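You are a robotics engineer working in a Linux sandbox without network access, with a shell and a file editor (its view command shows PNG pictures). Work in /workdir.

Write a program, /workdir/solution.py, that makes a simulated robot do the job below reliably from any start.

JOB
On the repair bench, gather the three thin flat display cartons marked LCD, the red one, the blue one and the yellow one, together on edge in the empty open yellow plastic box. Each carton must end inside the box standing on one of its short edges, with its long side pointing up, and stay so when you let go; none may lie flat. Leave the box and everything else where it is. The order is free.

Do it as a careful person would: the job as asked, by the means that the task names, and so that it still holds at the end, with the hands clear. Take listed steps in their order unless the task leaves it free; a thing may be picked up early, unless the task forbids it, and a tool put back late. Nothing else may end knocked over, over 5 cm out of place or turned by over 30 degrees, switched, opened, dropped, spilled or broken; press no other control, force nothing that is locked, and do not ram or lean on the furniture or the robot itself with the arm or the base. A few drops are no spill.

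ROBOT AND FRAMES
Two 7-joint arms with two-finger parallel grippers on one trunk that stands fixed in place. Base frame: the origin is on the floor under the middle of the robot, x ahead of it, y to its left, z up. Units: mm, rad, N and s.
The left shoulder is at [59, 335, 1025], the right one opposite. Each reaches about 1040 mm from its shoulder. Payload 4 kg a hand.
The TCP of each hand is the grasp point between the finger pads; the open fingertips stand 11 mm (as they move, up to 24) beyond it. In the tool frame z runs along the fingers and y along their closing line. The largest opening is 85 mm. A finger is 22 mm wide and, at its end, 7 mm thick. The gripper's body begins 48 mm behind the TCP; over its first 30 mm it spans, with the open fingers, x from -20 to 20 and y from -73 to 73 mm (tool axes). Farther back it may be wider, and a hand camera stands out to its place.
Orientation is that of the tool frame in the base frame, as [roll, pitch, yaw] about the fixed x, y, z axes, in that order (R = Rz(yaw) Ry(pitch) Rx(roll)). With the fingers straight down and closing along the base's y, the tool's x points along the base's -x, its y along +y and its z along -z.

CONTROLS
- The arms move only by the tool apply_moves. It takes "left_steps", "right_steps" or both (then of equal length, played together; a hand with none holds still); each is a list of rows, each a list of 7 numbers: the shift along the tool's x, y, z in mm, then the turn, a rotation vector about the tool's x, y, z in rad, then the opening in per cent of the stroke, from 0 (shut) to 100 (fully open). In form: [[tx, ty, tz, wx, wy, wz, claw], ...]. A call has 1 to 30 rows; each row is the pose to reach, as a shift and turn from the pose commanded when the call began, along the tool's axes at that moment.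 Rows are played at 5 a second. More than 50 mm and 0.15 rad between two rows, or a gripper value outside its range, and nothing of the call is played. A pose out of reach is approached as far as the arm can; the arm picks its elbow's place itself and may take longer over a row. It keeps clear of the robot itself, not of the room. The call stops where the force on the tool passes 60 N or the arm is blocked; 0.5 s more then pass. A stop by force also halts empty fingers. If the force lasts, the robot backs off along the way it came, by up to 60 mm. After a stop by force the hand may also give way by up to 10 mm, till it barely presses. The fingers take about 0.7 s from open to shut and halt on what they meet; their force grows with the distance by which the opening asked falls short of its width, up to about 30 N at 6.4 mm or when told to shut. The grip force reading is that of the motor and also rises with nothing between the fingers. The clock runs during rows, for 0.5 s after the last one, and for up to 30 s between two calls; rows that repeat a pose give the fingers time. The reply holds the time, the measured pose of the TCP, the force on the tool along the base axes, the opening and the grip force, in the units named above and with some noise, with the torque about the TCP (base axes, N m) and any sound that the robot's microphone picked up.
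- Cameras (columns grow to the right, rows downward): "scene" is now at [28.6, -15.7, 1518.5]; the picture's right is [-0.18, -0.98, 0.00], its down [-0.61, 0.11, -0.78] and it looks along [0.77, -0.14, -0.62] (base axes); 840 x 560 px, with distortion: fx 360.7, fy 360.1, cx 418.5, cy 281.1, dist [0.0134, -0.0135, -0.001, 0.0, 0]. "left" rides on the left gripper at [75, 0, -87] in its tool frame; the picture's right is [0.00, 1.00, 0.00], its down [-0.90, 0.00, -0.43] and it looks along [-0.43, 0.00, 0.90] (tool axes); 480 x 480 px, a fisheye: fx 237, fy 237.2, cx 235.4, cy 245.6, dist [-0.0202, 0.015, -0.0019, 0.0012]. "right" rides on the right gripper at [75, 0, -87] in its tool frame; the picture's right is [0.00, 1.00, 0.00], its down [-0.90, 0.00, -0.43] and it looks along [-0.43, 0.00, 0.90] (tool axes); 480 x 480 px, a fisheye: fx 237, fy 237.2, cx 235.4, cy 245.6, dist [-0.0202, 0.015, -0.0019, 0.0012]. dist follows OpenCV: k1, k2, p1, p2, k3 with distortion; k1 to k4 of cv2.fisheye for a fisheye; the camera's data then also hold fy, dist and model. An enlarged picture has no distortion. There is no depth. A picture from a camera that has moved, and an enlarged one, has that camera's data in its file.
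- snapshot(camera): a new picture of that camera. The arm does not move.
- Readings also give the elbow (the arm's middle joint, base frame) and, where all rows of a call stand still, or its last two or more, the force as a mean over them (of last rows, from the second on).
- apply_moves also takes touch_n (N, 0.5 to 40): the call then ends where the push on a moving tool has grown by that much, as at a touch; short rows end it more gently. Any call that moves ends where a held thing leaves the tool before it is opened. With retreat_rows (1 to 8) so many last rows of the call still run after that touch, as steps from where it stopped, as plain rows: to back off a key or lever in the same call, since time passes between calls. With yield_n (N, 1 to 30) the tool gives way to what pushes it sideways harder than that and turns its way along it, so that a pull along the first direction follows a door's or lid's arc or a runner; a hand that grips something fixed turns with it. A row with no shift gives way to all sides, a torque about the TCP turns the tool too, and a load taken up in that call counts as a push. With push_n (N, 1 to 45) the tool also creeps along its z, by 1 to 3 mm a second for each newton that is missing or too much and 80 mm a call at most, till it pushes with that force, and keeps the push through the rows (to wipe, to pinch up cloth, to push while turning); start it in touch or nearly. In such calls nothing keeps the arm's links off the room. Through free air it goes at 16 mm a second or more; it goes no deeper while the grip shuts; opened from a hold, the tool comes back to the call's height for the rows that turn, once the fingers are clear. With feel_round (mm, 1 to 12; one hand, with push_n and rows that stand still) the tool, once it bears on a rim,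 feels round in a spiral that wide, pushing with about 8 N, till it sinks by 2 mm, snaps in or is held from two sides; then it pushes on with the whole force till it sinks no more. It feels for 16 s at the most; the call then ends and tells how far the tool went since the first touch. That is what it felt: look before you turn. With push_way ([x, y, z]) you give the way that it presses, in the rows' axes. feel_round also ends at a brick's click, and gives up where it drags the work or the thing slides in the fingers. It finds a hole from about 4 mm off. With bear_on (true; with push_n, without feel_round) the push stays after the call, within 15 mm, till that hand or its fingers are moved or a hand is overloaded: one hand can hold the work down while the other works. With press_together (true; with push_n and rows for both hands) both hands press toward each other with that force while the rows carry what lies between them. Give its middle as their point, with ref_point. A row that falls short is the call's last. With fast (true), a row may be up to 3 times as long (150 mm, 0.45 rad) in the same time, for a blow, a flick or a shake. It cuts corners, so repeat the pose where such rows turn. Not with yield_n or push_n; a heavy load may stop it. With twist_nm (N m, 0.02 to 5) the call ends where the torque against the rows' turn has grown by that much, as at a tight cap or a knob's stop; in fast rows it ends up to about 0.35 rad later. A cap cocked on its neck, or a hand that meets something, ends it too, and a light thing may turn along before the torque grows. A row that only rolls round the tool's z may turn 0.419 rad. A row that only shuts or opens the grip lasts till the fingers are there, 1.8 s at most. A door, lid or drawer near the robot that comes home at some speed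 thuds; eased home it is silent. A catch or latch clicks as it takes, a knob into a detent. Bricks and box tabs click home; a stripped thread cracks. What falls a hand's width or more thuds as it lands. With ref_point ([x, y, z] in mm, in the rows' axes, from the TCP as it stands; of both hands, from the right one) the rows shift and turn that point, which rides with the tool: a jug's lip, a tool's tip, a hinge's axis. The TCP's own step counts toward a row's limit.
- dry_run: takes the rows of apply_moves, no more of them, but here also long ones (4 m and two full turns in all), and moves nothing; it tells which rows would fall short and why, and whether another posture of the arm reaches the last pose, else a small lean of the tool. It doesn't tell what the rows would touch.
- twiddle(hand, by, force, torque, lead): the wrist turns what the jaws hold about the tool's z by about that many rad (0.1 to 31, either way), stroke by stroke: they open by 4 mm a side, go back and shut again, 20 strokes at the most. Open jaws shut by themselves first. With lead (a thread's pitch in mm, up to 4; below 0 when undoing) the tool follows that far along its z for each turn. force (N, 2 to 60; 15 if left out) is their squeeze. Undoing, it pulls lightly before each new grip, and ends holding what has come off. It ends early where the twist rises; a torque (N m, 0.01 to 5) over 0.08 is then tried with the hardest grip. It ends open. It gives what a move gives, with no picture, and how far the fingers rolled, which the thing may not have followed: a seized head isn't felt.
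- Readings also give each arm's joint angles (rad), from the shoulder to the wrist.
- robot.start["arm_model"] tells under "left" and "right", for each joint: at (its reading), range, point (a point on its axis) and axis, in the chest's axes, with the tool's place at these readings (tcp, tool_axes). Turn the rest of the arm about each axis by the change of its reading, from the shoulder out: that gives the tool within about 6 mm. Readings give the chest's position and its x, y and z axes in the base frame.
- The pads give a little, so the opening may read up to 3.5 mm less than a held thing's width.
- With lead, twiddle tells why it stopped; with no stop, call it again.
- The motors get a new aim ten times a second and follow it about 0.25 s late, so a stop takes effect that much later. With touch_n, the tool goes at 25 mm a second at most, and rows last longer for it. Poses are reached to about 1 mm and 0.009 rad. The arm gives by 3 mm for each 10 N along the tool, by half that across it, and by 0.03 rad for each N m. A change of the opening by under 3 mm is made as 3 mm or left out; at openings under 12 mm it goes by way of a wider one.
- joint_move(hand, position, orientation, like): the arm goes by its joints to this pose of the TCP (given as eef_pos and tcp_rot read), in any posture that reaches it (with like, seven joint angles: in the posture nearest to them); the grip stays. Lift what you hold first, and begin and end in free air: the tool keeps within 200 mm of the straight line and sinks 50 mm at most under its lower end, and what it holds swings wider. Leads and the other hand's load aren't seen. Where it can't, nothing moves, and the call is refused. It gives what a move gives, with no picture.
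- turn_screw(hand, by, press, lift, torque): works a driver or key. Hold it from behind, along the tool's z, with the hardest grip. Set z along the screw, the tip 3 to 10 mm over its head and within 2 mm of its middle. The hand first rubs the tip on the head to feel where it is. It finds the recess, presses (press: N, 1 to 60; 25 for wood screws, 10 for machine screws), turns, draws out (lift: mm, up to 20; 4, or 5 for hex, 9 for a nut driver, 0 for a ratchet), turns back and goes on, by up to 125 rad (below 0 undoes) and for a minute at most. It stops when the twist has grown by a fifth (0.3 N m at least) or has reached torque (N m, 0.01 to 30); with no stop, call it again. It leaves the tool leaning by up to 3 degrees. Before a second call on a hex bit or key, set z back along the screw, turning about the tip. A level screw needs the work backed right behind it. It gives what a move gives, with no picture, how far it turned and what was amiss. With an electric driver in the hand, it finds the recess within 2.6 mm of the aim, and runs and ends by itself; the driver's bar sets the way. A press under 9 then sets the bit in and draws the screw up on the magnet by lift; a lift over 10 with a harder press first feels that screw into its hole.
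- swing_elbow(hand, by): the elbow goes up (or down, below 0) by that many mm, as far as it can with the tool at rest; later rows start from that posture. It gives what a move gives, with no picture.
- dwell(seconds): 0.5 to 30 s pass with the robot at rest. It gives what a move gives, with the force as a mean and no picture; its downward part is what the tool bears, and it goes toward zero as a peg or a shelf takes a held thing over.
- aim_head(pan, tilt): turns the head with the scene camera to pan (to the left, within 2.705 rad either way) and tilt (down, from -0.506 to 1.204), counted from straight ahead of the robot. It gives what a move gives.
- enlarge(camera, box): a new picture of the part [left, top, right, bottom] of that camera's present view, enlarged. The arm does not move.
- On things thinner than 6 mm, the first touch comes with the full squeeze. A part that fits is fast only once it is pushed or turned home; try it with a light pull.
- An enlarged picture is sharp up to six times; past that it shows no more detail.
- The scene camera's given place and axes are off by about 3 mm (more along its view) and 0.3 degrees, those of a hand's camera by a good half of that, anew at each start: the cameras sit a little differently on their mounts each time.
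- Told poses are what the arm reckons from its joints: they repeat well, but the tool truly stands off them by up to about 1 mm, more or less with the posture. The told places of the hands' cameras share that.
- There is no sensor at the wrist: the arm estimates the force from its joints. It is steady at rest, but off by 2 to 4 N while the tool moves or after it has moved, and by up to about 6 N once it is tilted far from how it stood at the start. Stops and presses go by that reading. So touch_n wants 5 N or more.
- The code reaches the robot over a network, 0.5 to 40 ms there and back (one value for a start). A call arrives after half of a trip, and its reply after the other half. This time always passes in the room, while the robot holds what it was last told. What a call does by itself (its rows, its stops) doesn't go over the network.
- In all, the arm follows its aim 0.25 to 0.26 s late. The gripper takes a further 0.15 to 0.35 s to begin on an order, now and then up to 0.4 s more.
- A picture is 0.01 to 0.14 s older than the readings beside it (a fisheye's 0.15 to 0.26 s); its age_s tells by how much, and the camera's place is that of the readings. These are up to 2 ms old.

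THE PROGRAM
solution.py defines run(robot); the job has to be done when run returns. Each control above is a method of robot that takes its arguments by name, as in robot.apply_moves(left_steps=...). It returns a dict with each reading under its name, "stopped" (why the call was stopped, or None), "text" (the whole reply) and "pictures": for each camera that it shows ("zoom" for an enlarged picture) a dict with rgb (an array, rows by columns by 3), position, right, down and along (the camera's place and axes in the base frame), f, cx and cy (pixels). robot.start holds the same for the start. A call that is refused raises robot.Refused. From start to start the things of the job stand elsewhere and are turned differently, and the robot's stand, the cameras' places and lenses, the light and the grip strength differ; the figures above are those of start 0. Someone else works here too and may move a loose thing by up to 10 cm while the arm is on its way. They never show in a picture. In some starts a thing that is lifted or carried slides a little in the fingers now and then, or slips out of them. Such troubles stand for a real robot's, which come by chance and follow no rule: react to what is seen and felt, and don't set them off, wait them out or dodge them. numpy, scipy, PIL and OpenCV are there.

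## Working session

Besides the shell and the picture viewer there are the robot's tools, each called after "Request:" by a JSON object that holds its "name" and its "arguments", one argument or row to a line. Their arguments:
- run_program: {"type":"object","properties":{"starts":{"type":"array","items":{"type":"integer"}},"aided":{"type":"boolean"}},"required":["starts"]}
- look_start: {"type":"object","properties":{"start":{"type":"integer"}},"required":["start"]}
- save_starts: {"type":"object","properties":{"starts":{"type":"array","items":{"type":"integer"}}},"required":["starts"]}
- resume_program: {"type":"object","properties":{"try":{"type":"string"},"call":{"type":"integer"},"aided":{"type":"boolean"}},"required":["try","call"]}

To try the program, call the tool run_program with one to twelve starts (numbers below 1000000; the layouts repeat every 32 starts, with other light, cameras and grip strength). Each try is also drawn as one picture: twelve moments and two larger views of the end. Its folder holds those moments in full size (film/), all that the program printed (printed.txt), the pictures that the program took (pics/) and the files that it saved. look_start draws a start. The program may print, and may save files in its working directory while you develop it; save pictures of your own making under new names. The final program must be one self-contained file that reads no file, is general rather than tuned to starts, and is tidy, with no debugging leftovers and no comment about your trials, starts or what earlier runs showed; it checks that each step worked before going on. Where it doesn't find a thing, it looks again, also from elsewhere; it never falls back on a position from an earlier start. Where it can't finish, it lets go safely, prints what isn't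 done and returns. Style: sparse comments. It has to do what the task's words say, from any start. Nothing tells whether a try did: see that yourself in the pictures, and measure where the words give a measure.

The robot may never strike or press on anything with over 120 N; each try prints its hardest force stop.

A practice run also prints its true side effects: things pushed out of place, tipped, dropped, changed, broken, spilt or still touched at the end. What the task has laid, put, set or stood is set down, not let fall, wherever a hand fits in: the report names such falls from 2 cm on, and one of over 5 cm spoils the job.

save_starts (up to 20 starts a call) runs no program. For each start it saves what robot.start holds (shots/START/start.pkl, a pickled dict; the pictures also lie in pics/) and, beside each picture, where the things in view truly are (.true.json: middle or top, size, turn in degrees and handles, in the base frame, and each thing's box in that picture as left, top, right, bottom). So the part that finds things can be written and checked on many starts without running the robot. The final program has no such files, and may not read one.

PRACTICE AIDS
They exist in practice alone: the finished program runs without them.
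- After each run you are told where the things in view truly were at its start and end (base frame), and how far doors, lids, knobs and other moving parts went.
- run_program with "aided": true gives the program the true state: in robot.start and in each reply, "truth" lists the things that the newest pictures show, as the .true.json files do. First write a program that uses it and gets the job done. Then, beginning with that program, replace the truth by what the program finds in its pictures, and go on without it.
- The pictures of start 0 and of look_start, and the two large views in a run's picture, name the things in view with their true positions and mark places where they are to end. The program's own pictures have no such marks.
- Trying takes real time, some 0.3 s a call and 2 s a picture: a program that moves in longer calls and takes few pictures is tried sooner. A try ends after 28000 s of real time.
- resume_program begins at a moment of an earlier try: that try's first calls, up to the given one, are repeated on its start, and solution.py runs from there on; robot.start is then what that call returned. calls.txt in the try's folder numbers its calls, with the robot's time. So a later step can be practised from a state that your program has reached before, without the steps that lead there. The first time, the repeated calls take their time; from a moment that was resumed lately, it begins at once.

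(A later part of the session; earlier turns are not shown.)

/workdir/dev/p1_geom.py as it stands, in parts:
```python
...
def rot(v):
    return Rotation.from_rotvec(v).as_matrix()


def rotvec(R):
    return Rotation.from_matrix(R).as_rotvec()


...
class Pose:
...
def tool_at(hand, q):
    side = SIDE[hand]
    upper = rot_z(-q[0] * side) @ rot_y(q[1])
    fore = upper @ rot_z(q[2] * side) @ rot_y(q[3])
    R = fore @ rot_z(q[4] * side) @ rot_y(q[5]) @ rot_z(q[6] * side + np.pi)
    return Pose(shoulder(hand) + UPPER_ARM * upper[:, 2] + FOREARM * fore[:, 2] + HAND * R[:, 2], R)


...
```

View /workdir/runs/008_start0/film.png

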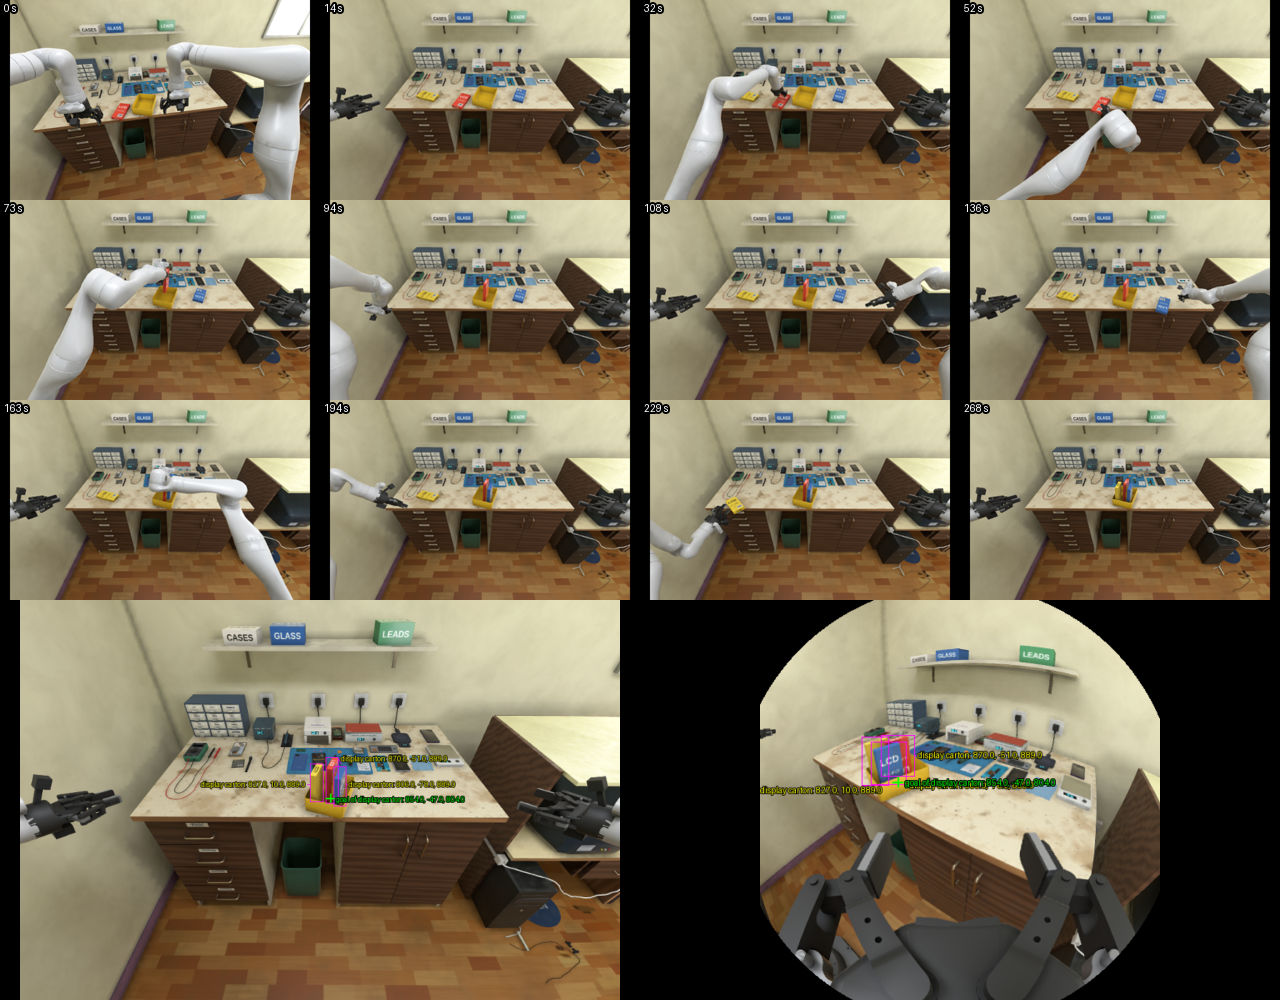

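```bash
cd /workdir; cut -c1-260 runs/008_start0/log.txt
```

```text
1 aim_head
      T C[827, 148, 812] y69 t0 B[854, -45, 804] y71 C[904, -350, 812] y66 t0 C[886, 446, 812] y-19 t0
2 snapshot
3 joint_move l t4 p[ 471.   305.8 1031. ] F[-2.4 -1.2 -2.6] op85.1 q[-0.8  0.5 -0.6  1.6 -0.5  1.3  2.5]
4 joint_move l t7 p[ 519.4  540.5 1090. ] F[ 0.4 -2.6  1.3] op85.1 q[-1.3  0.6 -0.4  1.8 -1.2  1.3  2.3]
5 dwell
6 joint_move r t11 p[ 478.1 -286.2 1023.4] F[ 0.5  0.1 -0.2] op85.1 q[-0.7  0.6 -0.6  1.6 -0.4  1.4  2.4]
7 joint_move r t14 p[ 520.3 -540.4 1090. ] F[-1.4 -1.4 -0.1] op85.1 q[-1.3  0.6 -0.4  1.8 -1.2  1.3  2.3]
8 dwell
9 enlarge scene [134, 210, 703, 364]
   # survey edge [745.5   0.  800. ] yaw -0.2 up2 tilt 0.0 box [851.8 -43.9 835. ] yaw 71.4 up2 tilt 0.0 | red [824.3 148.2 812. ] yaw 68.7 up2 tilt 0.0 | yellow [884.  444.6 812. ] yaw -19.3 up2 tilt 0.0 | blue [ 898.9 -346.3  812. ] yaw 65.6 up2 tilt 0.0 | c
10 joint_move (cpu 1.9) l t21 p[610.7 369.3 964.1] F[ 0.3  2.  -0.6] op85.1 q[-0.6  0.7 -0.3  1.4 -0.5  1.1  1.1]
11 joint_move l t26 p[765.3 155.3 996.7] F[-1.2 -1.6  1.2] op85.1 q[ 0.1  0.8 -0.2  1.   0.2  1.  -0.1]
12 dwell
13 enlarge left [69, 58, 391, 380]
   # refit left red [[826.  150.2 812. ] yaw 68.8 up2 tilt 0.0 share 0.96 n 73 spread 0.5 fwd -1.8]
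   # refit left yellow [[885.3 448.7 812. ] yaw -18.8 up2 tilt 0.0 share 0.92 n 47 spread 2.8 fwd -0.6]
   # refit left blue [[ 898.9 -346.3  812. ] yaw 65.6 up2 tilt 0.0 share 0.00 n 0 spread 60.0 fwd 0.0]
   # box left [[852.3 -44.7 835. ] yaw 71.3 up2 tilt 0.0 share 1.00 n 40 spread 1.9 fwd -3.3]
   # edge (748.76, -0.00)
   # grasp None
   # drag (0.31, [-52.2   0.    0. ], 0.00, 9, 46.00)
14 apply_moves l8 t31 p[840.4 150.  908.1] F[-0.4 -2.1  0.7] op46.2 q[ 0.2  1.  -0.2  0.7  0.2  1.  -0.1]
15 apply_moves l5 t32 p[841.1 149.5 864.7] F[-0.4 -2.8  0. ] op46.2 q[ 0.2  1.1 -0.2  0.8  0.2  0.9 -0.1]
16 enlarge left [96, 131, 409, 444]
   # refit left red [[825.9 149.5 812. ] yaw 68.7 up2 tilt 0.0 share 0.91 n 29 spread 1.5 fwd -1.0]
17 apply_moves l8 touch_n=5.0 t34 p[841.  150.5 849.1] F[-1.1 -1.8  1.4] op46.2 q[ 0.2  1.1 -0.2  0.8  0.2  0.8 -0.1] STOP stopped in row 8 (left hand): the force on the tool changed by as much as was asked; the commanded pose now lies on the row's line, as fa
   # touch stopped in row 8 (left hand): the force on the tool changed by as much as was asked; the commanded pose now lies on the row's line, as far along as the tool got [0.2 0.4 0.7]
18 dwell
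19 enlarge left [87, 120, 425, 457]
   # refit left red [[826.  149.2 812. ] yaw 68.8 up2 tilt 0.0 share 0.94 n 29 spread 1.5 fwd -1.1]
20 apply_moves l9 push_n=10.0 t38 p[792.4 150.1 848.5] F[ 3.1 -2.9  9.5] op46.6 q[ 0.2  1.  -0.2  1.1  0.2  0.7 -0.1]
      T C[779, 148, 812] y69 t0
21 apply_moves l3 t39 p[788.8 150.4 897.9] F[-1.3 -0.5  0. ] op46.2 q[ 0.1  0.9 -0.2  1.   0.2  0.8 -0.1]
      T C[776, 148, 812] y69 t0
22 joint_move l t40 p[739.6 157.8 996.9] F[ 1.  -1.8  0.6] op46.2 q[ 0.1  0.7 -0.3  1.1  0.3  0.9 -0.1]
23 dwell
24 enlarge left [74, 70, 397, 393]
   # refit left red [[774.8 150.6 812. ] yaw 68.9 up2 tilt 0.0 share 0.77 n 53 spread 0.6 fwd -1.4]
   # refit left yellow [[885.3 448.8 812. ] yaw -18.8 up2 tilt 0.0 share 0.93 n 38 spread 2.8 fwd -0.4]
   # refit left blue [[ 898.9 -346.3  812. ] yaw 65.6 up2 tilt 0.0 share 0.00 n 0 spread 60.0 fwd 0.0]
   # box left [[854.7 -45.8 835. ] yaw 71.3 up2 tilt 0.0 share 0.94 n 50 spread 1.7 fwd -4.7]
   # edge (748.45, -0.00)
   # grasp 0.00
25 joint_move l t46 p[656.5 204.2 886.2] F[-1.8 -1.3  1.2] op46.2 q[ 0.5  0.9 -0.   1.4  0.9  1.1  1. ]
26 joint_move l t50 p[652.1 114.9 982.5] F[ 1.1 -4.1  1.4] op46.2 q[1.  1.  0.2 1.6 1.5 1.4 2.1]
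27 dwell
28 apply_moves l6 t52 p[651.4 114.6 892.9] F[ 1.7 -4.9  3.9] op49.2 q[1.  1.2 0.2 1.5 1.5 1.4 2. ]
29 enlarge left [32, 128, 241, 337]
   # refit left red [[775.  145.8 812. ] yaw 68.3 up2 tilt 0.0 share 1.00 n 53 spread 4.1 fwd -0.0]
30 apply_moves l6 t54 p[653.  115.4 812.6] F[ 0.9 -4.4  0.7] op49.2 q[1.  1.4 0.2 1.4 1.5 1.4 1.9]
31 apply_moves l11 touch_n=8.0 t57 p[703.3 149.3 812.7] F[ 0.7 -3.9  2.4] op49.2 q[0.9 1.4 0.3 1.4 1.6 1.3 1.9]
   # approach None [ 0.2 -1.   0. ]
32 apply_moves l6 t59 p[703.2 149.3 812.7] F[ 0.7 -3.7  1.9] op23.7 q[0.9 1.4 0.3 1.4 1.6 1.3 1.9]
33 apply_moves l24 t65 p[790.6 139.5 984.9] F[ 1.5 -1.4  1. ] op23.3 q[0.8 0.9 0.6 1.8 2.6 0.8 2.2]
      T C[844, 109, 942] y22 t49 B[853, -47, 804] y72
34 apply_moves l23 t69 p[872.4 100.4 966.4] F[ 1.6 -1.   0.8] op23.3 q[0.3 0.9 0.  1.3 3.1 0.1 3. ]
      T C[898, 87, 897] y-11 t83
   # carry None [-18.3  11.2  -1.4]
35 enlarge left [103, 115, 376, 389]
36 enlarge right [105, 126, 196, 217]
37 enlarge scene [356, 190, 417, 289]
   # held red [[899.   86.7 892.5] yaw -10.9 up1 tilt 6.6 share 0.91 n 167 spread 3.1 fwd 3.2] 16.58
38 enlarge left [183, 183, 480, 479]
      T C[898, 86, 897] y-11 t83
39 enlarge right [107, 146, 234, 272]
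40 enlarge scene [373, 214, 490, 332]
   # box all [[852.4 -42.6 835. ] yaw 71.6 up2 tilt 0.0 share 0.75 n 119 spread 3.6 fwd 0.1]
41 apply_moves l15 t73 p[ 845.2  -40.5 1049.1] F[ 0.5 -2.7 -1.2] op23.3 q[ 0.7  0.8  0.3  1.1  3.  -0.2  3. ]
      T C[870, -50, 979] y-17 t90
   # carry None [-0.3  0.2  0.1]
42 enlarge left [110, 132, 369, 390]
43 enlarge right [114, 108, 218, 212]
44 enlarge scene [410, 171, 463, 280]
   # held red [[870.7 -48.8 975.1] yaw -17.3 up1 tilt 0.3 share 0.88 n 181 spread 3.0 fwd 2.0] 1.23
45 apply_moves l2 t74 p[ 846.6  -40.2 1048.1] F[ 0.3 -2.7 -1.6] op23.3 q[ 0.6  0.8  0.3  1.1  3.1 -0.2  3. ]
      T C[871, -49, 978] y-18 t90
46 apply_moves l15 touch_n=8.0 t78 p[845.5 -41.3 975.1] F[-0.2 -0.9  0.1] op23.3 q[ 0.7  0.9  0.3  1.2  3.  -0.   3. ]
      T C[869, -50, 905] y-17 t90
   # lower None [-0.4 -0.4 12. ]
47 apply_moves l14 touch_n=5.0 t81 p[846.1 -41.2 959.4] F[ 2.  -4.4  2.8] op23.3 q[ 0.6  0.9  0.3  1.2  3.  -0.   3. ]
      T C[870, -50, 889] y-18 t90
   # land None [ 0.2 -0.3 -3.7]
48 apply_moves l6 t84 p[846.1 -41.1 959.5] F[ 3.  -4.5 -0.6] op33.7 q[ 0.6  0.9  0.3  1.2  3.  -0.   3. ]
      T C[870, -51, 889] y-18 t90
49 apply_moves l8 t86 p[796.3 -25.3 985.3] F[ 2.4 -1.4  0.6] op33.7 q[0.7 0.8 0.3 1.4 3.  0.1 3. ]
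50 apply_moves l3 t87 p[ 755.   -12.1 1054.4] F[ 0.4 -0.4  1.6] op33.7 q[ 0.8  0.6  0.4  1.5  3.  -0.   3. ]
51 joint_move l t90 p[ 819.9  353.  1059.1] F[ 0.6 -4.   0.2] op33.7 q[0.3 0.6 0.2 1.6 2.  0.3 2.8]
52 joint_move l t94 p[588.3 637.3 925. ] F[ 0.8 -3.8  1.4] op33.7 q[-0.3  0.6  0.   1.7  0.9  0.6  2.7]
53 joint_move l t101 p[ 519.9  540.2 1089.8] F[ 0.  -2.9  0. ] op33.7 q[-1.3  0.6 -0.4  1.8 -1.2  1.3  2.3]
54 dwell
55 enlarge scene [141, 205, 696, 355]
   # survey edge [748.5   0.  800. ] yaw -0.1 up2 tilt 0.0 box [852.4 -42.6 835. ] yaw 71.6 up2 tilt 0.0 | red [871.3 -48.9 889. ] yaw -17.5 up1 tilt 0.0 | yellow [883.8 444.2 812. ] yaw -19.2 up2 tilt 0.0 | blue [ 899.  -346.4  812. ] yaw 65.6 up2 tilt 0.0 | 
56 joint_move (cpu 1.6) r t108 p[ 615.6 -446.7  966.5] F[-1.2 -0.7  0.9] op85.1 q[-0.7  0.7 -0.3  1.3 -0.5  1.2  1.1]
57 joint_move r t112 p[ 809.6 -345.3  996.4] F[-1.  -0.9  0.4] op85.1 q[-0.1  0.8 -0.3  0.9  0.2  1.  -0.1]
58 dwell
59 enlarge right [62, 30, 402, 370]
   # refit right blue [[ 903.4 -350.1  812. ] yaw 65.7 up2 tilt 0.0 share 0.95 n 72 spread 0.6 fwd -2.3]
   # refit right yellow [[883.8 444.2 812. ] yaw -19.2 up2 tilt 0.0 share 0.00 n 0 spread 60.0 fwd 0.0]
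   # box right [[853.6 -42.5 835. ] yaw 71.5 up2 tilt 0.0 share 0.80 n 49 spread 2.8 fwd -4.6]
   # edge (749.04, -0.00)
   # grasp None
   # drag (0.78, [-129.6    0.1    0. ], 0.00, 20, 46.00)
60 apply_moves (cpu 1.6) r9 t118 p[ 914.6 -350.4  908.3] F[-3.  -0.8  0.4] op45.9 q[-0.1  1.1 -0.2  0.7  0.3  0.8 -0.1]
61 apply_moves r5 t120 p[ 914.2 -350.   864.2] F[-2.7  0.  -0.3] op46.2 q[-0.1  1.1 -0.2  0.8  0.3  0.7 -0.1]
62 enlarge right [71, 132, 411, 472]
   # refit right blue [[ 903.9 -350.5  812. ] yaw 65.6 up2 tilt 0.0 share 1.00 n 30 spread 1.5 fwd -0.7]
63 apply_moves r8 touch_n=5.0 t122 p[ 914.  -350.4  847.9] F[-3.4 -0.6  2.5] op46.2 q[-0.1  1.1 -0.2  0.8  0.3  0.6 -0.1] STOP stopped in row 8 (right hand): the force on the tool changed by as much as was asked; the commanded pose now lies on the row's line, 
   # touch stopped in row 8 (right hand): the force on the tool changed by as much as was asked; the commanded pose now lies on the row's line, as far along as the tool got [ 0.  -0.4 -0.2]
64 dwell
65 enlarge right [72, 132, 412, 472]
   # refit right blue [[ 904.  -350.6  812. ] yaw 65.6 up2 tilt 0.0 share 1.00 n 30 spread 1.5 fwd -0.7]
66 apply_moves r20 push_n=10.0 t127 p[ 787.3 -348.8  847.4] F[-0.4 -0.4  9.1] op46.2 q[-0.1  0.8 -0.1  1.5  0.3  0.2 -0.2]
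      T C[781, -349, 812] y66 t0
67 apply_moves r3 t128 p[ 784.8 -349.4  897.7] F[-0.7 -0.8 -0.6] op46.2 q[-0.1  0.8 -0.1  1.4  0.3  0.4 -0.2]
      T C[777, -349, 812] y66 t0
68 joint_move r t130 p[ 738.9 -349.1  997.1] F[-1.2 -0.7 -0.2] op46.2 q[-0.2  0.6 -0.3  1.2  0.2  0.9 -0.1]
69 dwell
70 enlarge right [68, 61, 408, 401]
   # refit right blue [[ 776.5 -349.3  812. ] yaw 65.6 up2 tilt 0.0 share 0.97 n 65 spread 0.5 fwd -0.7]
   # refit right yellow [[883.8 444.2 812. ] yaw -19.2 up2 tilt 0.0 share 0.00 n 0 spread 60.0 fwd 0.0]
   # box right [[853.7 -42.9 835. ] yaw 71.5 up2 tilt 0.0 share 0.91 n 29 spread 2.2 fwd -0.5]
   # edge (749.00, -0.00)
   # grasp 0.00
71 joint_move r t136 p[ 795.9 -468.9  923.4] F[-2.7 -1.2 -0.2] op46.2 q[-0.5  0.8 -0.3  1.6  0.7 -0.2  0.6]
72 joint_move r t140 p[ 652.3 -377.9  982.5] F[-1.2 -2.   0.6] op46.2 q[-0.8  0.9 -0.3  2.   1.2 -1.3  1.5]
73 dwell
74 apply_moves r6 t142 p[ 651.4 -378.4  892.7] F[-2.2 -2.9  0.5] op49.2 q[-0.7  1.1 -0.2  2.   1.2 -1.4  1.6]
75 enlarge right [32, 127, 242, 337]
   # refit right blue [[ 780.2 -350.   812. ] yaw 65.1 up2 tilt 0.0 share 0.98 n 54 spread 4.1 fwd -0.0]
76 apply_moves r6 t144 p[ 652.3 -377.4  812.6] F[-2.5 -3.4  1.1] op49.2 q[-0.7  1.3 -0.2  1.9  1.2 -1.4  1.7]
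77 apply_moves r11 touch_n=8.0 t147 p[ 705.3 -345.9  812.6] F[-2.7 -2.7  0.6] op49.2 q[-0.6  1.4 -0.3  1.8  1.1 -1.3  1.7]
   # approach None [ 0.5 -0.4 -0.1]
78 apply_moves r6 t150 p[ 705.3 -345.8  812.8] F[-2.4 -2.2  1.6] op23.7 q[-0.6  1.4 -0.3  1.8  1.1 -1.3  1.7]
      T C[778, -348, 812] y66 t1
79 apply_moves r23 t155 p[ 720.2 -233.5  930.1] F[-2.5 -2.   0.6] op23.3 q[-0.4  1.2 -0.9  2.1 -0.1 -1.5  1.6]
      T C[774, -263, 890] y21 t48
80 apply_moves r23 t160 p[ 749.6 -161.9  967.5] F[-2.1 -2.7  0.2] op23.3 q[-0.1  1.2 -1.5  1.6 -0.9 -1.6  1.4]
      T C[772, -169, 898] y-17 t90
   # carry None [-0.4  0.3 -0.3]
81 enlarge right [103, 115, 376, 389]
82 enlarge left [325, 136, 416, 228]
83 enlarge scene [454, 213, 511, 323]
   # held blue [[ 773.  -169.1  895.9] yaw -17.5 up1 tilt 3.7 share 0.98 n 147 spread 3.3 fwd 1.3] 10.54
84 enlarge right [0, 145, 279, 425]
85 enlarge left [271, 142, 391, 263]
86 enlarge scene [372, 214, 489, 332]
   # box all [[855.1 -45.9 835. ] yaw 71.7 up2 tilt 0.0 share 0.96 n 114 spread 2.7 fwd -3.1]
87 apply_moves r11 t163 p[ 779.3  -69.1 1044. ] F[-2.1 -2.7 -0.9] op23.3 q[ 0.1  1.2 -1.4  1.2 -0.9 -1.6  1.6]
      T C[805, -77, 969] y-18 t90
   # carry None [-0.7  0.2  0.1]
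88 enlarge right [107, 123, 372, 388]
89 enlarge left [305, 113, 403, 211]
      T C[805, -78, 969] y-18 t90
90 enlarge scene [421, 182, 477, 295]
   # held blue [[806.  -77.6 966.8] yaw -17.6 up1 tilt 1.6 share 0.95 n 139 spread 3.2 fwd 1.2] 8.96
91 apply_moves r2 t164 p[ 779.6  -68.5 1050.1] F[-1.3 -3.1 -1.8] op23.3 q[ 0.1  1.2 -1.4  1.2 -0.9 -1.6  1.6]
      T C[807, -77, 976] y-18 t90
92 apply_moves r15 touch_n=8.0 t168 p[779.2 -70.  977.4] F[-3.  -2.7  0.7] op23.3 q[ 0.1  1.3 -1.4  1.3 -0.8 -1.6  1.4]
      T C[807, -79, 903] y-18 t90
   # lower None [ 0.2 -1.  12.1]
93 apply_moves r14 touch_n=5.0 t171 p[778.7 -69.2 962.9] F[-2.6 -2.2  2.1] op23.3 q[ 0.1  1.3 -1.4  1.3 -0.8 -1.6  1.4] STOP stopped in row 14 (right hand): the force on the tool changed by as much as was asked; the commanded pose now lies on the row's line, a
      T C[806, -78, 889] y-17 t90
   # land stopped in row 14 (right hand): the force on the tool changed by as much as was asked; the commanded pose now lies on the row's line, as far along as the tool got [-0.3 -0.2 -2.4]
94 apply_moves r6 t173 p[778.7 -69.2 962.9] F[-2.6 -1.9  1.6] op33.7 q[ 0.1  1.3 -1.4  1.3 -0.8 -1.6  1.4]
95 apply_moves r8 t176 p[728.5 -53.6 991.5] F[-2.2 -2.3  1.3] op33.7 q[ 0.1  1.2 -1.4  1.4 -0.9 -1.7  1.4]
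96 apply_moves r3 t177 p[ 686.5  -40.1 1055.5] F[-1.9 -1.7  1.2] op33.7 q[ 0.2  1.1 -1.4  1.4 -1.1 -1.8  1.3]
97 apply_moves r3 t178 p[ 646.1  -40.2 1105.5] F[-1.9 -1.5  0.6] op85.1 q[ 0.2  0.9 -1.3  1.5 -1.2 -1.7  1.3]
98 joint_move r t183 p[ 792.6 -292.3 1008.2] F[-1.4 -2.1 -0.1] op85.1 q[-0.5  0.8 -0.8  1.6 -1.2 -0.2  1.8]
99 joint_move r t188 p[ 520.  -539.8 1090.5] F[-0.8 -2.   1.2] op85.1 q[-1.3  0.6 -0.4  1.8 -1.3  1.3  2.3]
100 dwell
101 enlarge scene [141, 205, 696, 354]
   # survey edge [749.   0. 800.] yaw -0.1 up2 tilt 0.0 box [855.1 -45.9 835. ] yaw 71.7 up2 tilt 0.0 | red [871.3 -48.9 889. ] yaw -17.5 up1 tilt 0.0 | blue [807.7 -78.1 889. ] yaw -17.5 up1 tilt 0.0 | yellow [883.7 444.5 812. ] yaw -19.4 up2 tilt 0.0 | clutt
102 joint_move l t194 p[607.4 481.2 965.9] F[-0.7 -1.6 -0.8] op33.7 q[-0.8  0.7 -0.3  1.3 -0.5  1.2  1.1]
103 joint_move l t199 p[802.1 440.4 996.5] F[ 0.1 -1.3 -0.2] op33.7 q[-0.2  0.8 -0.2  0.9  0.2  1.  -0.1]
104 dwell
105 enlarge left [72, 32, 412, 372]
   # refit left yellow [[884.5 447.9 812. ] yaw -19.0 up2 tilt 0.0 share 0.94 n 79 spread 0.6 fwd 0.8]
   # box left [[850.8 -43.  835. ] yaw 74.0 up2 tilt 0.0 share 0.79 n 22 spread 6.6 fwd -0.0]
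   # edge (747.21, -0.00)
   # grasp None
   # drag (1.55, [-112.3   75.     0. ], -0.48, 21, 62.47)
106 apply_moves l9 t204 p[896.5 451.3 904.9] F[-0.2 -0.6  0.3] op62.5 q[-0.2  1.1 -0.2  0.8  0.2  0.7 -0.1]
107 apply_moves l5 t205 p[897.1 450.9 861.8] F[-0.6 -2.5  1.1] op62.5 q[-0.2  1.1 -0.1  0.8  0.2  0.6 -0.2]
108 enlarge left [70, 134, 410, 474]
   # refit left yellow [[884.3 447.3 812. ] yaw -19.2 up2 tilt 0.0 share 0.88 n 37 spread 0.9 fwd -1.0]
109 apply_moves l8 touch_n=5.0 t208 p[897.2 450.8 846. ] F[-0.4 -1.2  3.2] op62.5 q[-0.2  1.1 -0.1  0.8  0.2  0.6 -0.2] STOP stopped in row 8 (left hand): the force on the tool changed by as much as was asked; the commanded pose now lies on the row's line, as 
      T C[887, 446, 812] y-19 t0
   # touch stopped in row 8 (left hand): the force on the tool changed by as much as was asked; the commanded pose now lies on the row's line, as far along as the tool got [ 0.6 -0.1  0.6]
110 dwell
111 enlarge left [71, 136, 411, 476]
   # refit left yellow [[884.6 447.2 812. ] yaw -19.1 up2 tilt 0.0 share 0.88 n 36 spread 0.8 fwd -0.8]
112 apply_moves l21 push_n=10.0 t213 p[787.4 520.4 845.3] F[ 3.7 -2.2 10.2] op63.3 q[-0.7  1.1 -0.7  1.2  0.3  0.5  0.6]
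      T C[779, 518, 812] y-47 t0
113 apply_moves l3 t214 p[785.2 519.6 895.4] F[ 0.3 -2.8 -1.2] op62.5 q[-0.7  1.  -0.7  1.1  0.2  0.7  0.6]
      T C[777, 518, 812] y-47 t0
114 joint_move l t217 p[734.7 514.9 996.7] F[-0.5 -1.4  0.9] op62.5 q[-0.4  0.7 -0.3  1.1  0.3  0.9 -0.1]
115 dwell
116 enlarge left [72, 63, 412, 403]
   # refit left yellow [[774.6 519.6 812. ] yaw -47.0 up2 tilt 0.0 share 0.81 n 58 spread 0.8 fwd -0.5]
   # box left [[855.1 -45.9 835. ] yaw 71.7 up2 tilt 0.0 share 0.00 n 0 spread 60.0 fwd 0.0]
   # edge (747.11, -0.00)
   # grasp 0.00
117 joint_move l t223 p[761.5 614.9 915.6] F[ 1.4 -1.3  1.5] op62.5 q[-0.7  0.8 -0.3  1.6  0.6 -0.2  0.7]
118 joint_move l t227 p[648.  507.  982.8] F[ 0.4 -2.1  0.9] op62.5 q[-0.9  0.9 -0.3  2.1  1.  -1.3  1.5]
119 dwell
120 apply_moves l6 t229 p[646.6 507.1 892.8] F[ 2.  -2.8  1.6] op48.5 q[-0.9  1.1 -0.2  2.   1.  -1.4  1.7]
121 enlarge left [238, 127, 448, 337]
   # refit left yellow [[775.8 519.9 812. ] yaw -47.0 up2 tilt 0.0 share 1.00 n 57 spread 4.1 fwd 0.0]
122 apply_moves l6 t231 p[647.4 507.2 812.4] F[ 1.8 -1.7  2.6] op48.5 q[-0.9  1.3 -0.2  1.9  1.  -1.5  1.8]
123 apply_moves l11 touch_n=8.0 t234 p[707.7 493.1 812.5] F[-0.1 -2.   0. ] op48.5 q[-0.8  1.4 -0.2  1.8  0.9 -1.4  1.7]
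   # approach None [-0.2 -0.1 -0.2]
124 apply_moves l6 t236 p[707.9 493.4 812.9] F[ 0.2 -1.7  2.1] op23.7 q[-0.8  1.4 -0.2  1.8  0.9 -1.4  1.7]
125 apply_moves l19 t241 p[765.4 286.3 929.6] F[-0.1 -2.1 -0.7] op23.7 q[-0.4  0.9 -0.7  2.  -0.1 -0.9  1.4]
      T C[818, 314, 880] y-30 t45
126 apply_moves l19 t245 p[835.5 109.  968.1] F[ 0.  -1.  -0.4] op23.7 q[ 0.   0.8 -0.4  1.4 -1.3 -0.2  1.6]
      T C[858, 101, 894] y-18 t90
   # carry None [0.3 0.9 0.3]
127 enlarge left [103, 115, 376, 389]
128 enlarge right [93, 130, 185, 222]
129 enlarge scene [352, 197, 410, 301]
   # held yellow [[859.  101.7 889.9] yaw -17.5 up1 tilt 3.4 share 1.00 n 172 spread 3.1 fwd 1.7] 15.41
130 enlarge left [204, 142, 480, 417]
131 enlarge right [107, 146, 234, 273]
132 enlarge scene [373, 214, 490, 332]
   # box all [[853.6 -49.5 835. ] yaw 71.5 up2 tilt 0.0 share 0.86 n 102 spread 2.9 fwd -3.6]
133 apply_moves l11 t249 p[ 804.3   19.4 1051. ] F[ 0.8 -0.6  0.9] op23.7 q[ 0.2  0.7 -0.5  1.4 -1.6 -0.4  1.8]
      T C[830, 10, 973] y-18 t91
   # carry None [ 0.4 -0.2  0.5]
134 enlarge left [112, 131, 367, 387]
135 enlarge right [93, 112, 195, 213]
136 enlarge scene [385, 178, 442, 289]
   # held yellow [[831.5  10.3 969.3] yaw -17.7 up1 tilt 1.2 share 0.98 n 92 spread 3.9 fwd -0.3] 5.84
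137 apply_moves l2 t250 p[ 802.4   19.9 1055.3] F[ 3.8 -1.3  2.3] op23.7 q[ 0.2  0.7 -0.5  1.4 -1.5 -0.3  1.7]
      T C[830, 10, 978] y-18 t90
138 apply_moves l15 touch_n=8.0 t253 p[803.2  19.3 982.3] F[ 1.6 -2.3  1.8] op23.3 q[ 0.2  0.8 -0.5  1.5 -1.  -0.4  1.2]
      T C[829, 10, 897] y-18 t90
   # lower None [ 0.2 -0.6 12.2]
139 apply_moves l14 touch_n=5.0 t256 p[803.1  19.4 974.6] F[ 0.2 -2.7  3.3] op23.3 q[ 0.2  0.8 -0.5  1.5 -1.  -0.4  1.2] STOP stopped in row 9 (left hand): the force on the tool changed by as much as was asked; the commanded pose now lies on the row's line, as
      T B[854, -47, 804] y72 C[829, 10, 890] y-17 t90
   # land stopped in row 9 (left hand): the force on the tool changed by as much as was asked; the commanded pose now lies on the row's line, as far along as the tool got [ 0.1 -0.5  4.5]
140 apply_moves l6 t258 p[803.6  19.6 975.1] F[ 0.3 -1.8  1.5] op32.6 q[ 0.2  0.8 -0.5  1.5 -1.  -0.4  1.2]
      T C[827, 10, 889] y-17 t90
141 apply_moves l8 t260 p[ 754.1   36.  1005. ] F[ 0.5 -1.5  1.5] op32.9 q[ 0.1  0.7 -0.5  1.6 -1.  -0.4  1.1]
142 apply_moves l3 t261 p[ 711.4   47.7 1068.6] F[ 2.4 -2.6  2.1] op32.6 q[ 0.1  0.5 -0.5  1.7 -1.2 -0.4  1.3]
143 joint_move l t264 p[ 698.4  329.2 1007.4] F[ 0.7 -2.9  1.1] op32.9 q[-0.6  0.6 -0.5  1.8 -1.2  0.5  1.8]
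144 joint_move l t267 p[ 520.   539.7 1089.9] F[ 1.1 -1.   2.2] op32.6 q[-1.3  0.6 -0.4  1.8 -1.2  1.3  2.3]
145 dwell
146 enlarge scene [140, 206, 697, 355]
   # survey edge [747.1   0.  800. ] yaw -0.0 up2 tilt 0.0 box [829.2 -62.1 835. ] yaw -17.5 up2 tilt 0.0 | red [871.3 -48.9 889. ] yaw -17.5 up1 tilt 0.0 | blue [807.7 -78.1 889. ] yaw -17.5 up1 tilt 0.0 | yellow [831.8  10.8 889. ] yaw -17.5 up1 tilt 0.0 | c
```

```bash
cd /workdir/dev; cat > t_ik.py <<'E'
import pickle,sys
exec(open('p1_geom.py').read())
np.set_printoptions(precision=2,suppress=True,linewidth=170)
def jac(hand,q):
    t=tool_at(hand,q);J=np.zeros((6,7))
    for i in range(7):
        d=q.copy();d[i]+=1e-4;u=tool_at(hand,d)
        J[:3,i]=(u.p-t.p)/1e-4/1000;J[3:,i]=rotvec(u.R@t.R.T)/1e-4
    return t,J
def sim(hand,q,rows,W,lam=1e-3):
    t0=tool_at(hand,q);q=q.copy()
    for r in rows:
        g=t0@Pose(r[:3],rot(r[3:6]))
        for k in range(3):
            t,J=jac(hand,q);e=np.r_[(g.p-t.p)/1000,rotvec(g.R@t.R.T)]
            q+=W*(J.T@np.linalg.solve((J*W)@J.T+lam**2*np.eye(6),e))
    return q
R=pickle.load(open(sys.argv[1]+'/rec.pkl','rb'));last=R[0][2]
for n,(name,k,r) in enumerate(R):
    if name=='apply_moves':
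        h='left' if 'left_steps' in k else 'right';rows=np.array(k[h+'_steps'])
        q0=np.array(last[h+'_joint angles']);q1=np.array(r[h+'_joint angles'])
        if np.abs(q1-q0).max()>.3:
            print(n,h,q0,'->',q1,' err',sim(h,q0,rows,np.ones(7))-q1)
    if isinstance(r,dict) and 'left_eef_pos' in r:last=r
print(R[17][2]['text']);print(R[34][2]['text']);print([k for k in R[34][2]])
E
python3 t_ik.py ../runs/008_start0
```

```text
20 left [ 0.15  1.09 -0.21  0.79  0.24  0.84 -0.1 ] -> [ 0.15  0.95 -0.19  1.1   0.25  0.65 -0.15]  err [ 0.   -0.    0.   -0.   -0.    0.02 -0.01]
33 left [0.9  1.39 0.26 1.39 1.59 1.29 1.92] -> [0.79 0.93 0.56 1.8  2.65 0.83 2.25]  err [-0.    0.01  0.   -0.02 -0.01 -0.01  0.01]
34 left [0.79 0.93 0.56 1.8  2.65 0.83 2.25] -> [0.31 0.86 0.04 1.35 3.07 0.13 3.04]  err [-0.15  0.04 -0.28 -0.18  0.84 -0.29 -0.52]
41 left [0.31 0.86 0.04 1.35 3.07 0.13 3.04] -> [ 0.65  0.83  0.33  1.11  3.05 -0.19  2.96]  err [-0.    0.01 -0.01 -0.01  0.   -0.    0.  ]
66 right [-0.09  1.14 -0.2   0.77  0.26  0.64 -0.13] -> [-0.08  0.84 -0.1   1.46  0.29  0.23 -0.24]  err [-0.01 -0.   -0.01 -0.    0.    0.02  0.01]
79 right [-0.62  1.35 -0.26  1.77  1.11 -1.33  1.66] -> [-0.36  1.23 -0.93  2.1  -0.12 -1.52  1.6 ]  err [-0.01 -0.02 -0.    0.02 -0.01 -0.   -0.  ]
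80 right [-0.36  1.23 -0.93  2.1  -0.12 -1.52  1.6 ] -> [-0.14  1.25 -1.46  1.57 -0.93 -1.62  1.41]  err [-0.02 -0.   -0.01  0.01 -0.   -0.    0.01]
87 right [-0.14  1.25 -1.46  1.57 -0.93 -1.62  1.41] -> [ 0.12  1.19 -1.44  1.21 -0.93 -1.62  1.56]  err [-0.   -0.    0.   -0.   -0.    0.01  0.  ]
106 left [-0.23  0.83 -0.22  0.85  0.2   1.03 -0.09] -> [-0.19  1.05 -0.16  0.78  0.23  0.71 -0.15]  err [-0.    0.   -0.01 -0.01  0.01  0.01 -0.01]
112 left [-0.18  1.11 -0.13  0.85  0.24  0.58 -0.18] -> [-0.71  1.06 -0.66  1.18  0.27  0.53  0.6 ]  err [ 0.   -0.02  0.01  0.01 -0.01  0.01 -0.01]
125 left [-0.77  1.35 -0.24  1.78  0.93 -1.38  1.7 ] -> [-0.43  0.94 -0.67  1.96 -0.06 -0.88  1.41]  err [-0.01 -0.01 -0.    0.02 -0.   -0.   -0.  ]
126 left [-0.43  0.94 -0.67  1.96 -0.06 -0.88  1.41] -> [ 0.03  0.83 -0.43  1.41 -1.31 -0.2   1.56]  err [-0.    0.01 -0.   -0.    0.   -0.   -0.01]
138 left [ 0.19  0.72 -0.46  1.38 -1.51 -0.34  1.66] -> [ 0.17  0.83 -0.49  1.46 -1.04 -0.4   1.23]  err [-0.01  0.   -0.02 -0.   -0.01 -0.01  0.01]
time_s: 34.4
left_eef_pos: [841.0, 150.5, 849.1]
left_tcp_rot: [-3.14, -0.436, -0.236]
left_contact_force: [-1.1, -1.8, 1.4]
left_ft_torque: [0.33, 0.02, 0.14]
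left_opening: 46.2
left_finger_force: 0.1
left_joint angles: [0.155, 1.089, -0.206, 0.794, 0.236, 0.838, -0.096]
left_elbow: [429.0, 277.9, 1221.0]
right_eef_pos: [520.2, -540.0, 1090.2]
right_tcp_rot: [3.13, -1.347, 0.614]
right_contact_force: [-1.1, -2.1, 0.3]
right_ft_torque: [-0.2, 0.0, 0.05]
right_opening: 85.1
right_finger_force: 0.0
right_joint angles: [-1.316, 0.578, -0.365, 1.824, -1.244, 1.3, 2.33]
right_elbow: [112.0, -552.0, 1378.2]
left joints allow a turn about the tool's z of: [3.491, -3.316]
chest position: [-0.1, 0.0, 1024.9]
chest axes: [[1.0, 0.0, 0.0], [0.0, 1.0, 0.0], [0.0, 0.0, 1.0]]
head pan, tilt: [0.002, 0.721]
stopped in row 8 (left hand): the force on the tool changed by as much as was asked; the commanded pose now lies on the row's line, as far along as the tool got
time_s: 68.8
left_eef_pos: [872.4, 100.4, 966.4]
left_tcp_rot: [2.911, -1.059, 0.01]
left_contact_force: [1.6, -1.0, 0.8]
left_ft_torque: [0.23, 0.38, 0.09]
left_opening: 23.3
left_finger_force: 30.2
left_joint angles: [0.307, 0.859, 0.04, 1.346, 3.072, 0.134, 3.042]
left_elbow: [365.0, 238.9, 1299.8]
left hand out of reach, approached as far as the arm can: row 18 (row 18: joint 5, 7 at its end (1 is at the shoulder); short by 5.0 mm and 0.052 rad)
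right_eef_pos: [520.3, -540.0, 1090.2]
right_tcp_rot: [3.128, -1.348, 0.614]
right_contact_force: [-2.0, -1.6, 0.0]
right_ft_torque: [-0.3, -0.17, 0.09]
right_opening: 85.1
right_finger_force: 0.0
right_joint angles: [-1.316, 0.578, -0.363, 1.824, -1.244, 1.3, 2.33]
right_elbow: [112.0, -552.0, 1378.2]
left joints allow a turn about the tool's z of: [0.0, -6.283]
chest position: [-0.1, 0.0, 1024.9]
chest axes: [[1.0, 0.0, 0.0], [0.0, 1.0, 0.0], [0.0, 0.0, 1.0]]
head pan, tilt: [0.002, 0.721]
['stopped', 'text', 'time_s', 'left_eef_pos', 'left_tcp_rot', 'left_contact_force', 'left_ft_torque', 'left_opening', 'left_finger_force', 'left_joint angles', 'left_elbow', 'left hand out of reach, approached as far as the arm can', 'right_eef_pos', 'right_tcp_rot', 'right_contact_force', 'right_ft_torque', 'right_opening', 'right_finger_force', 'right_joint angles', 'right_elbow', "left joints allow a turn about the tool's z of", 'chest position', 'chest axes', 'head pan, tilt', 'truth', 'pictures']
```

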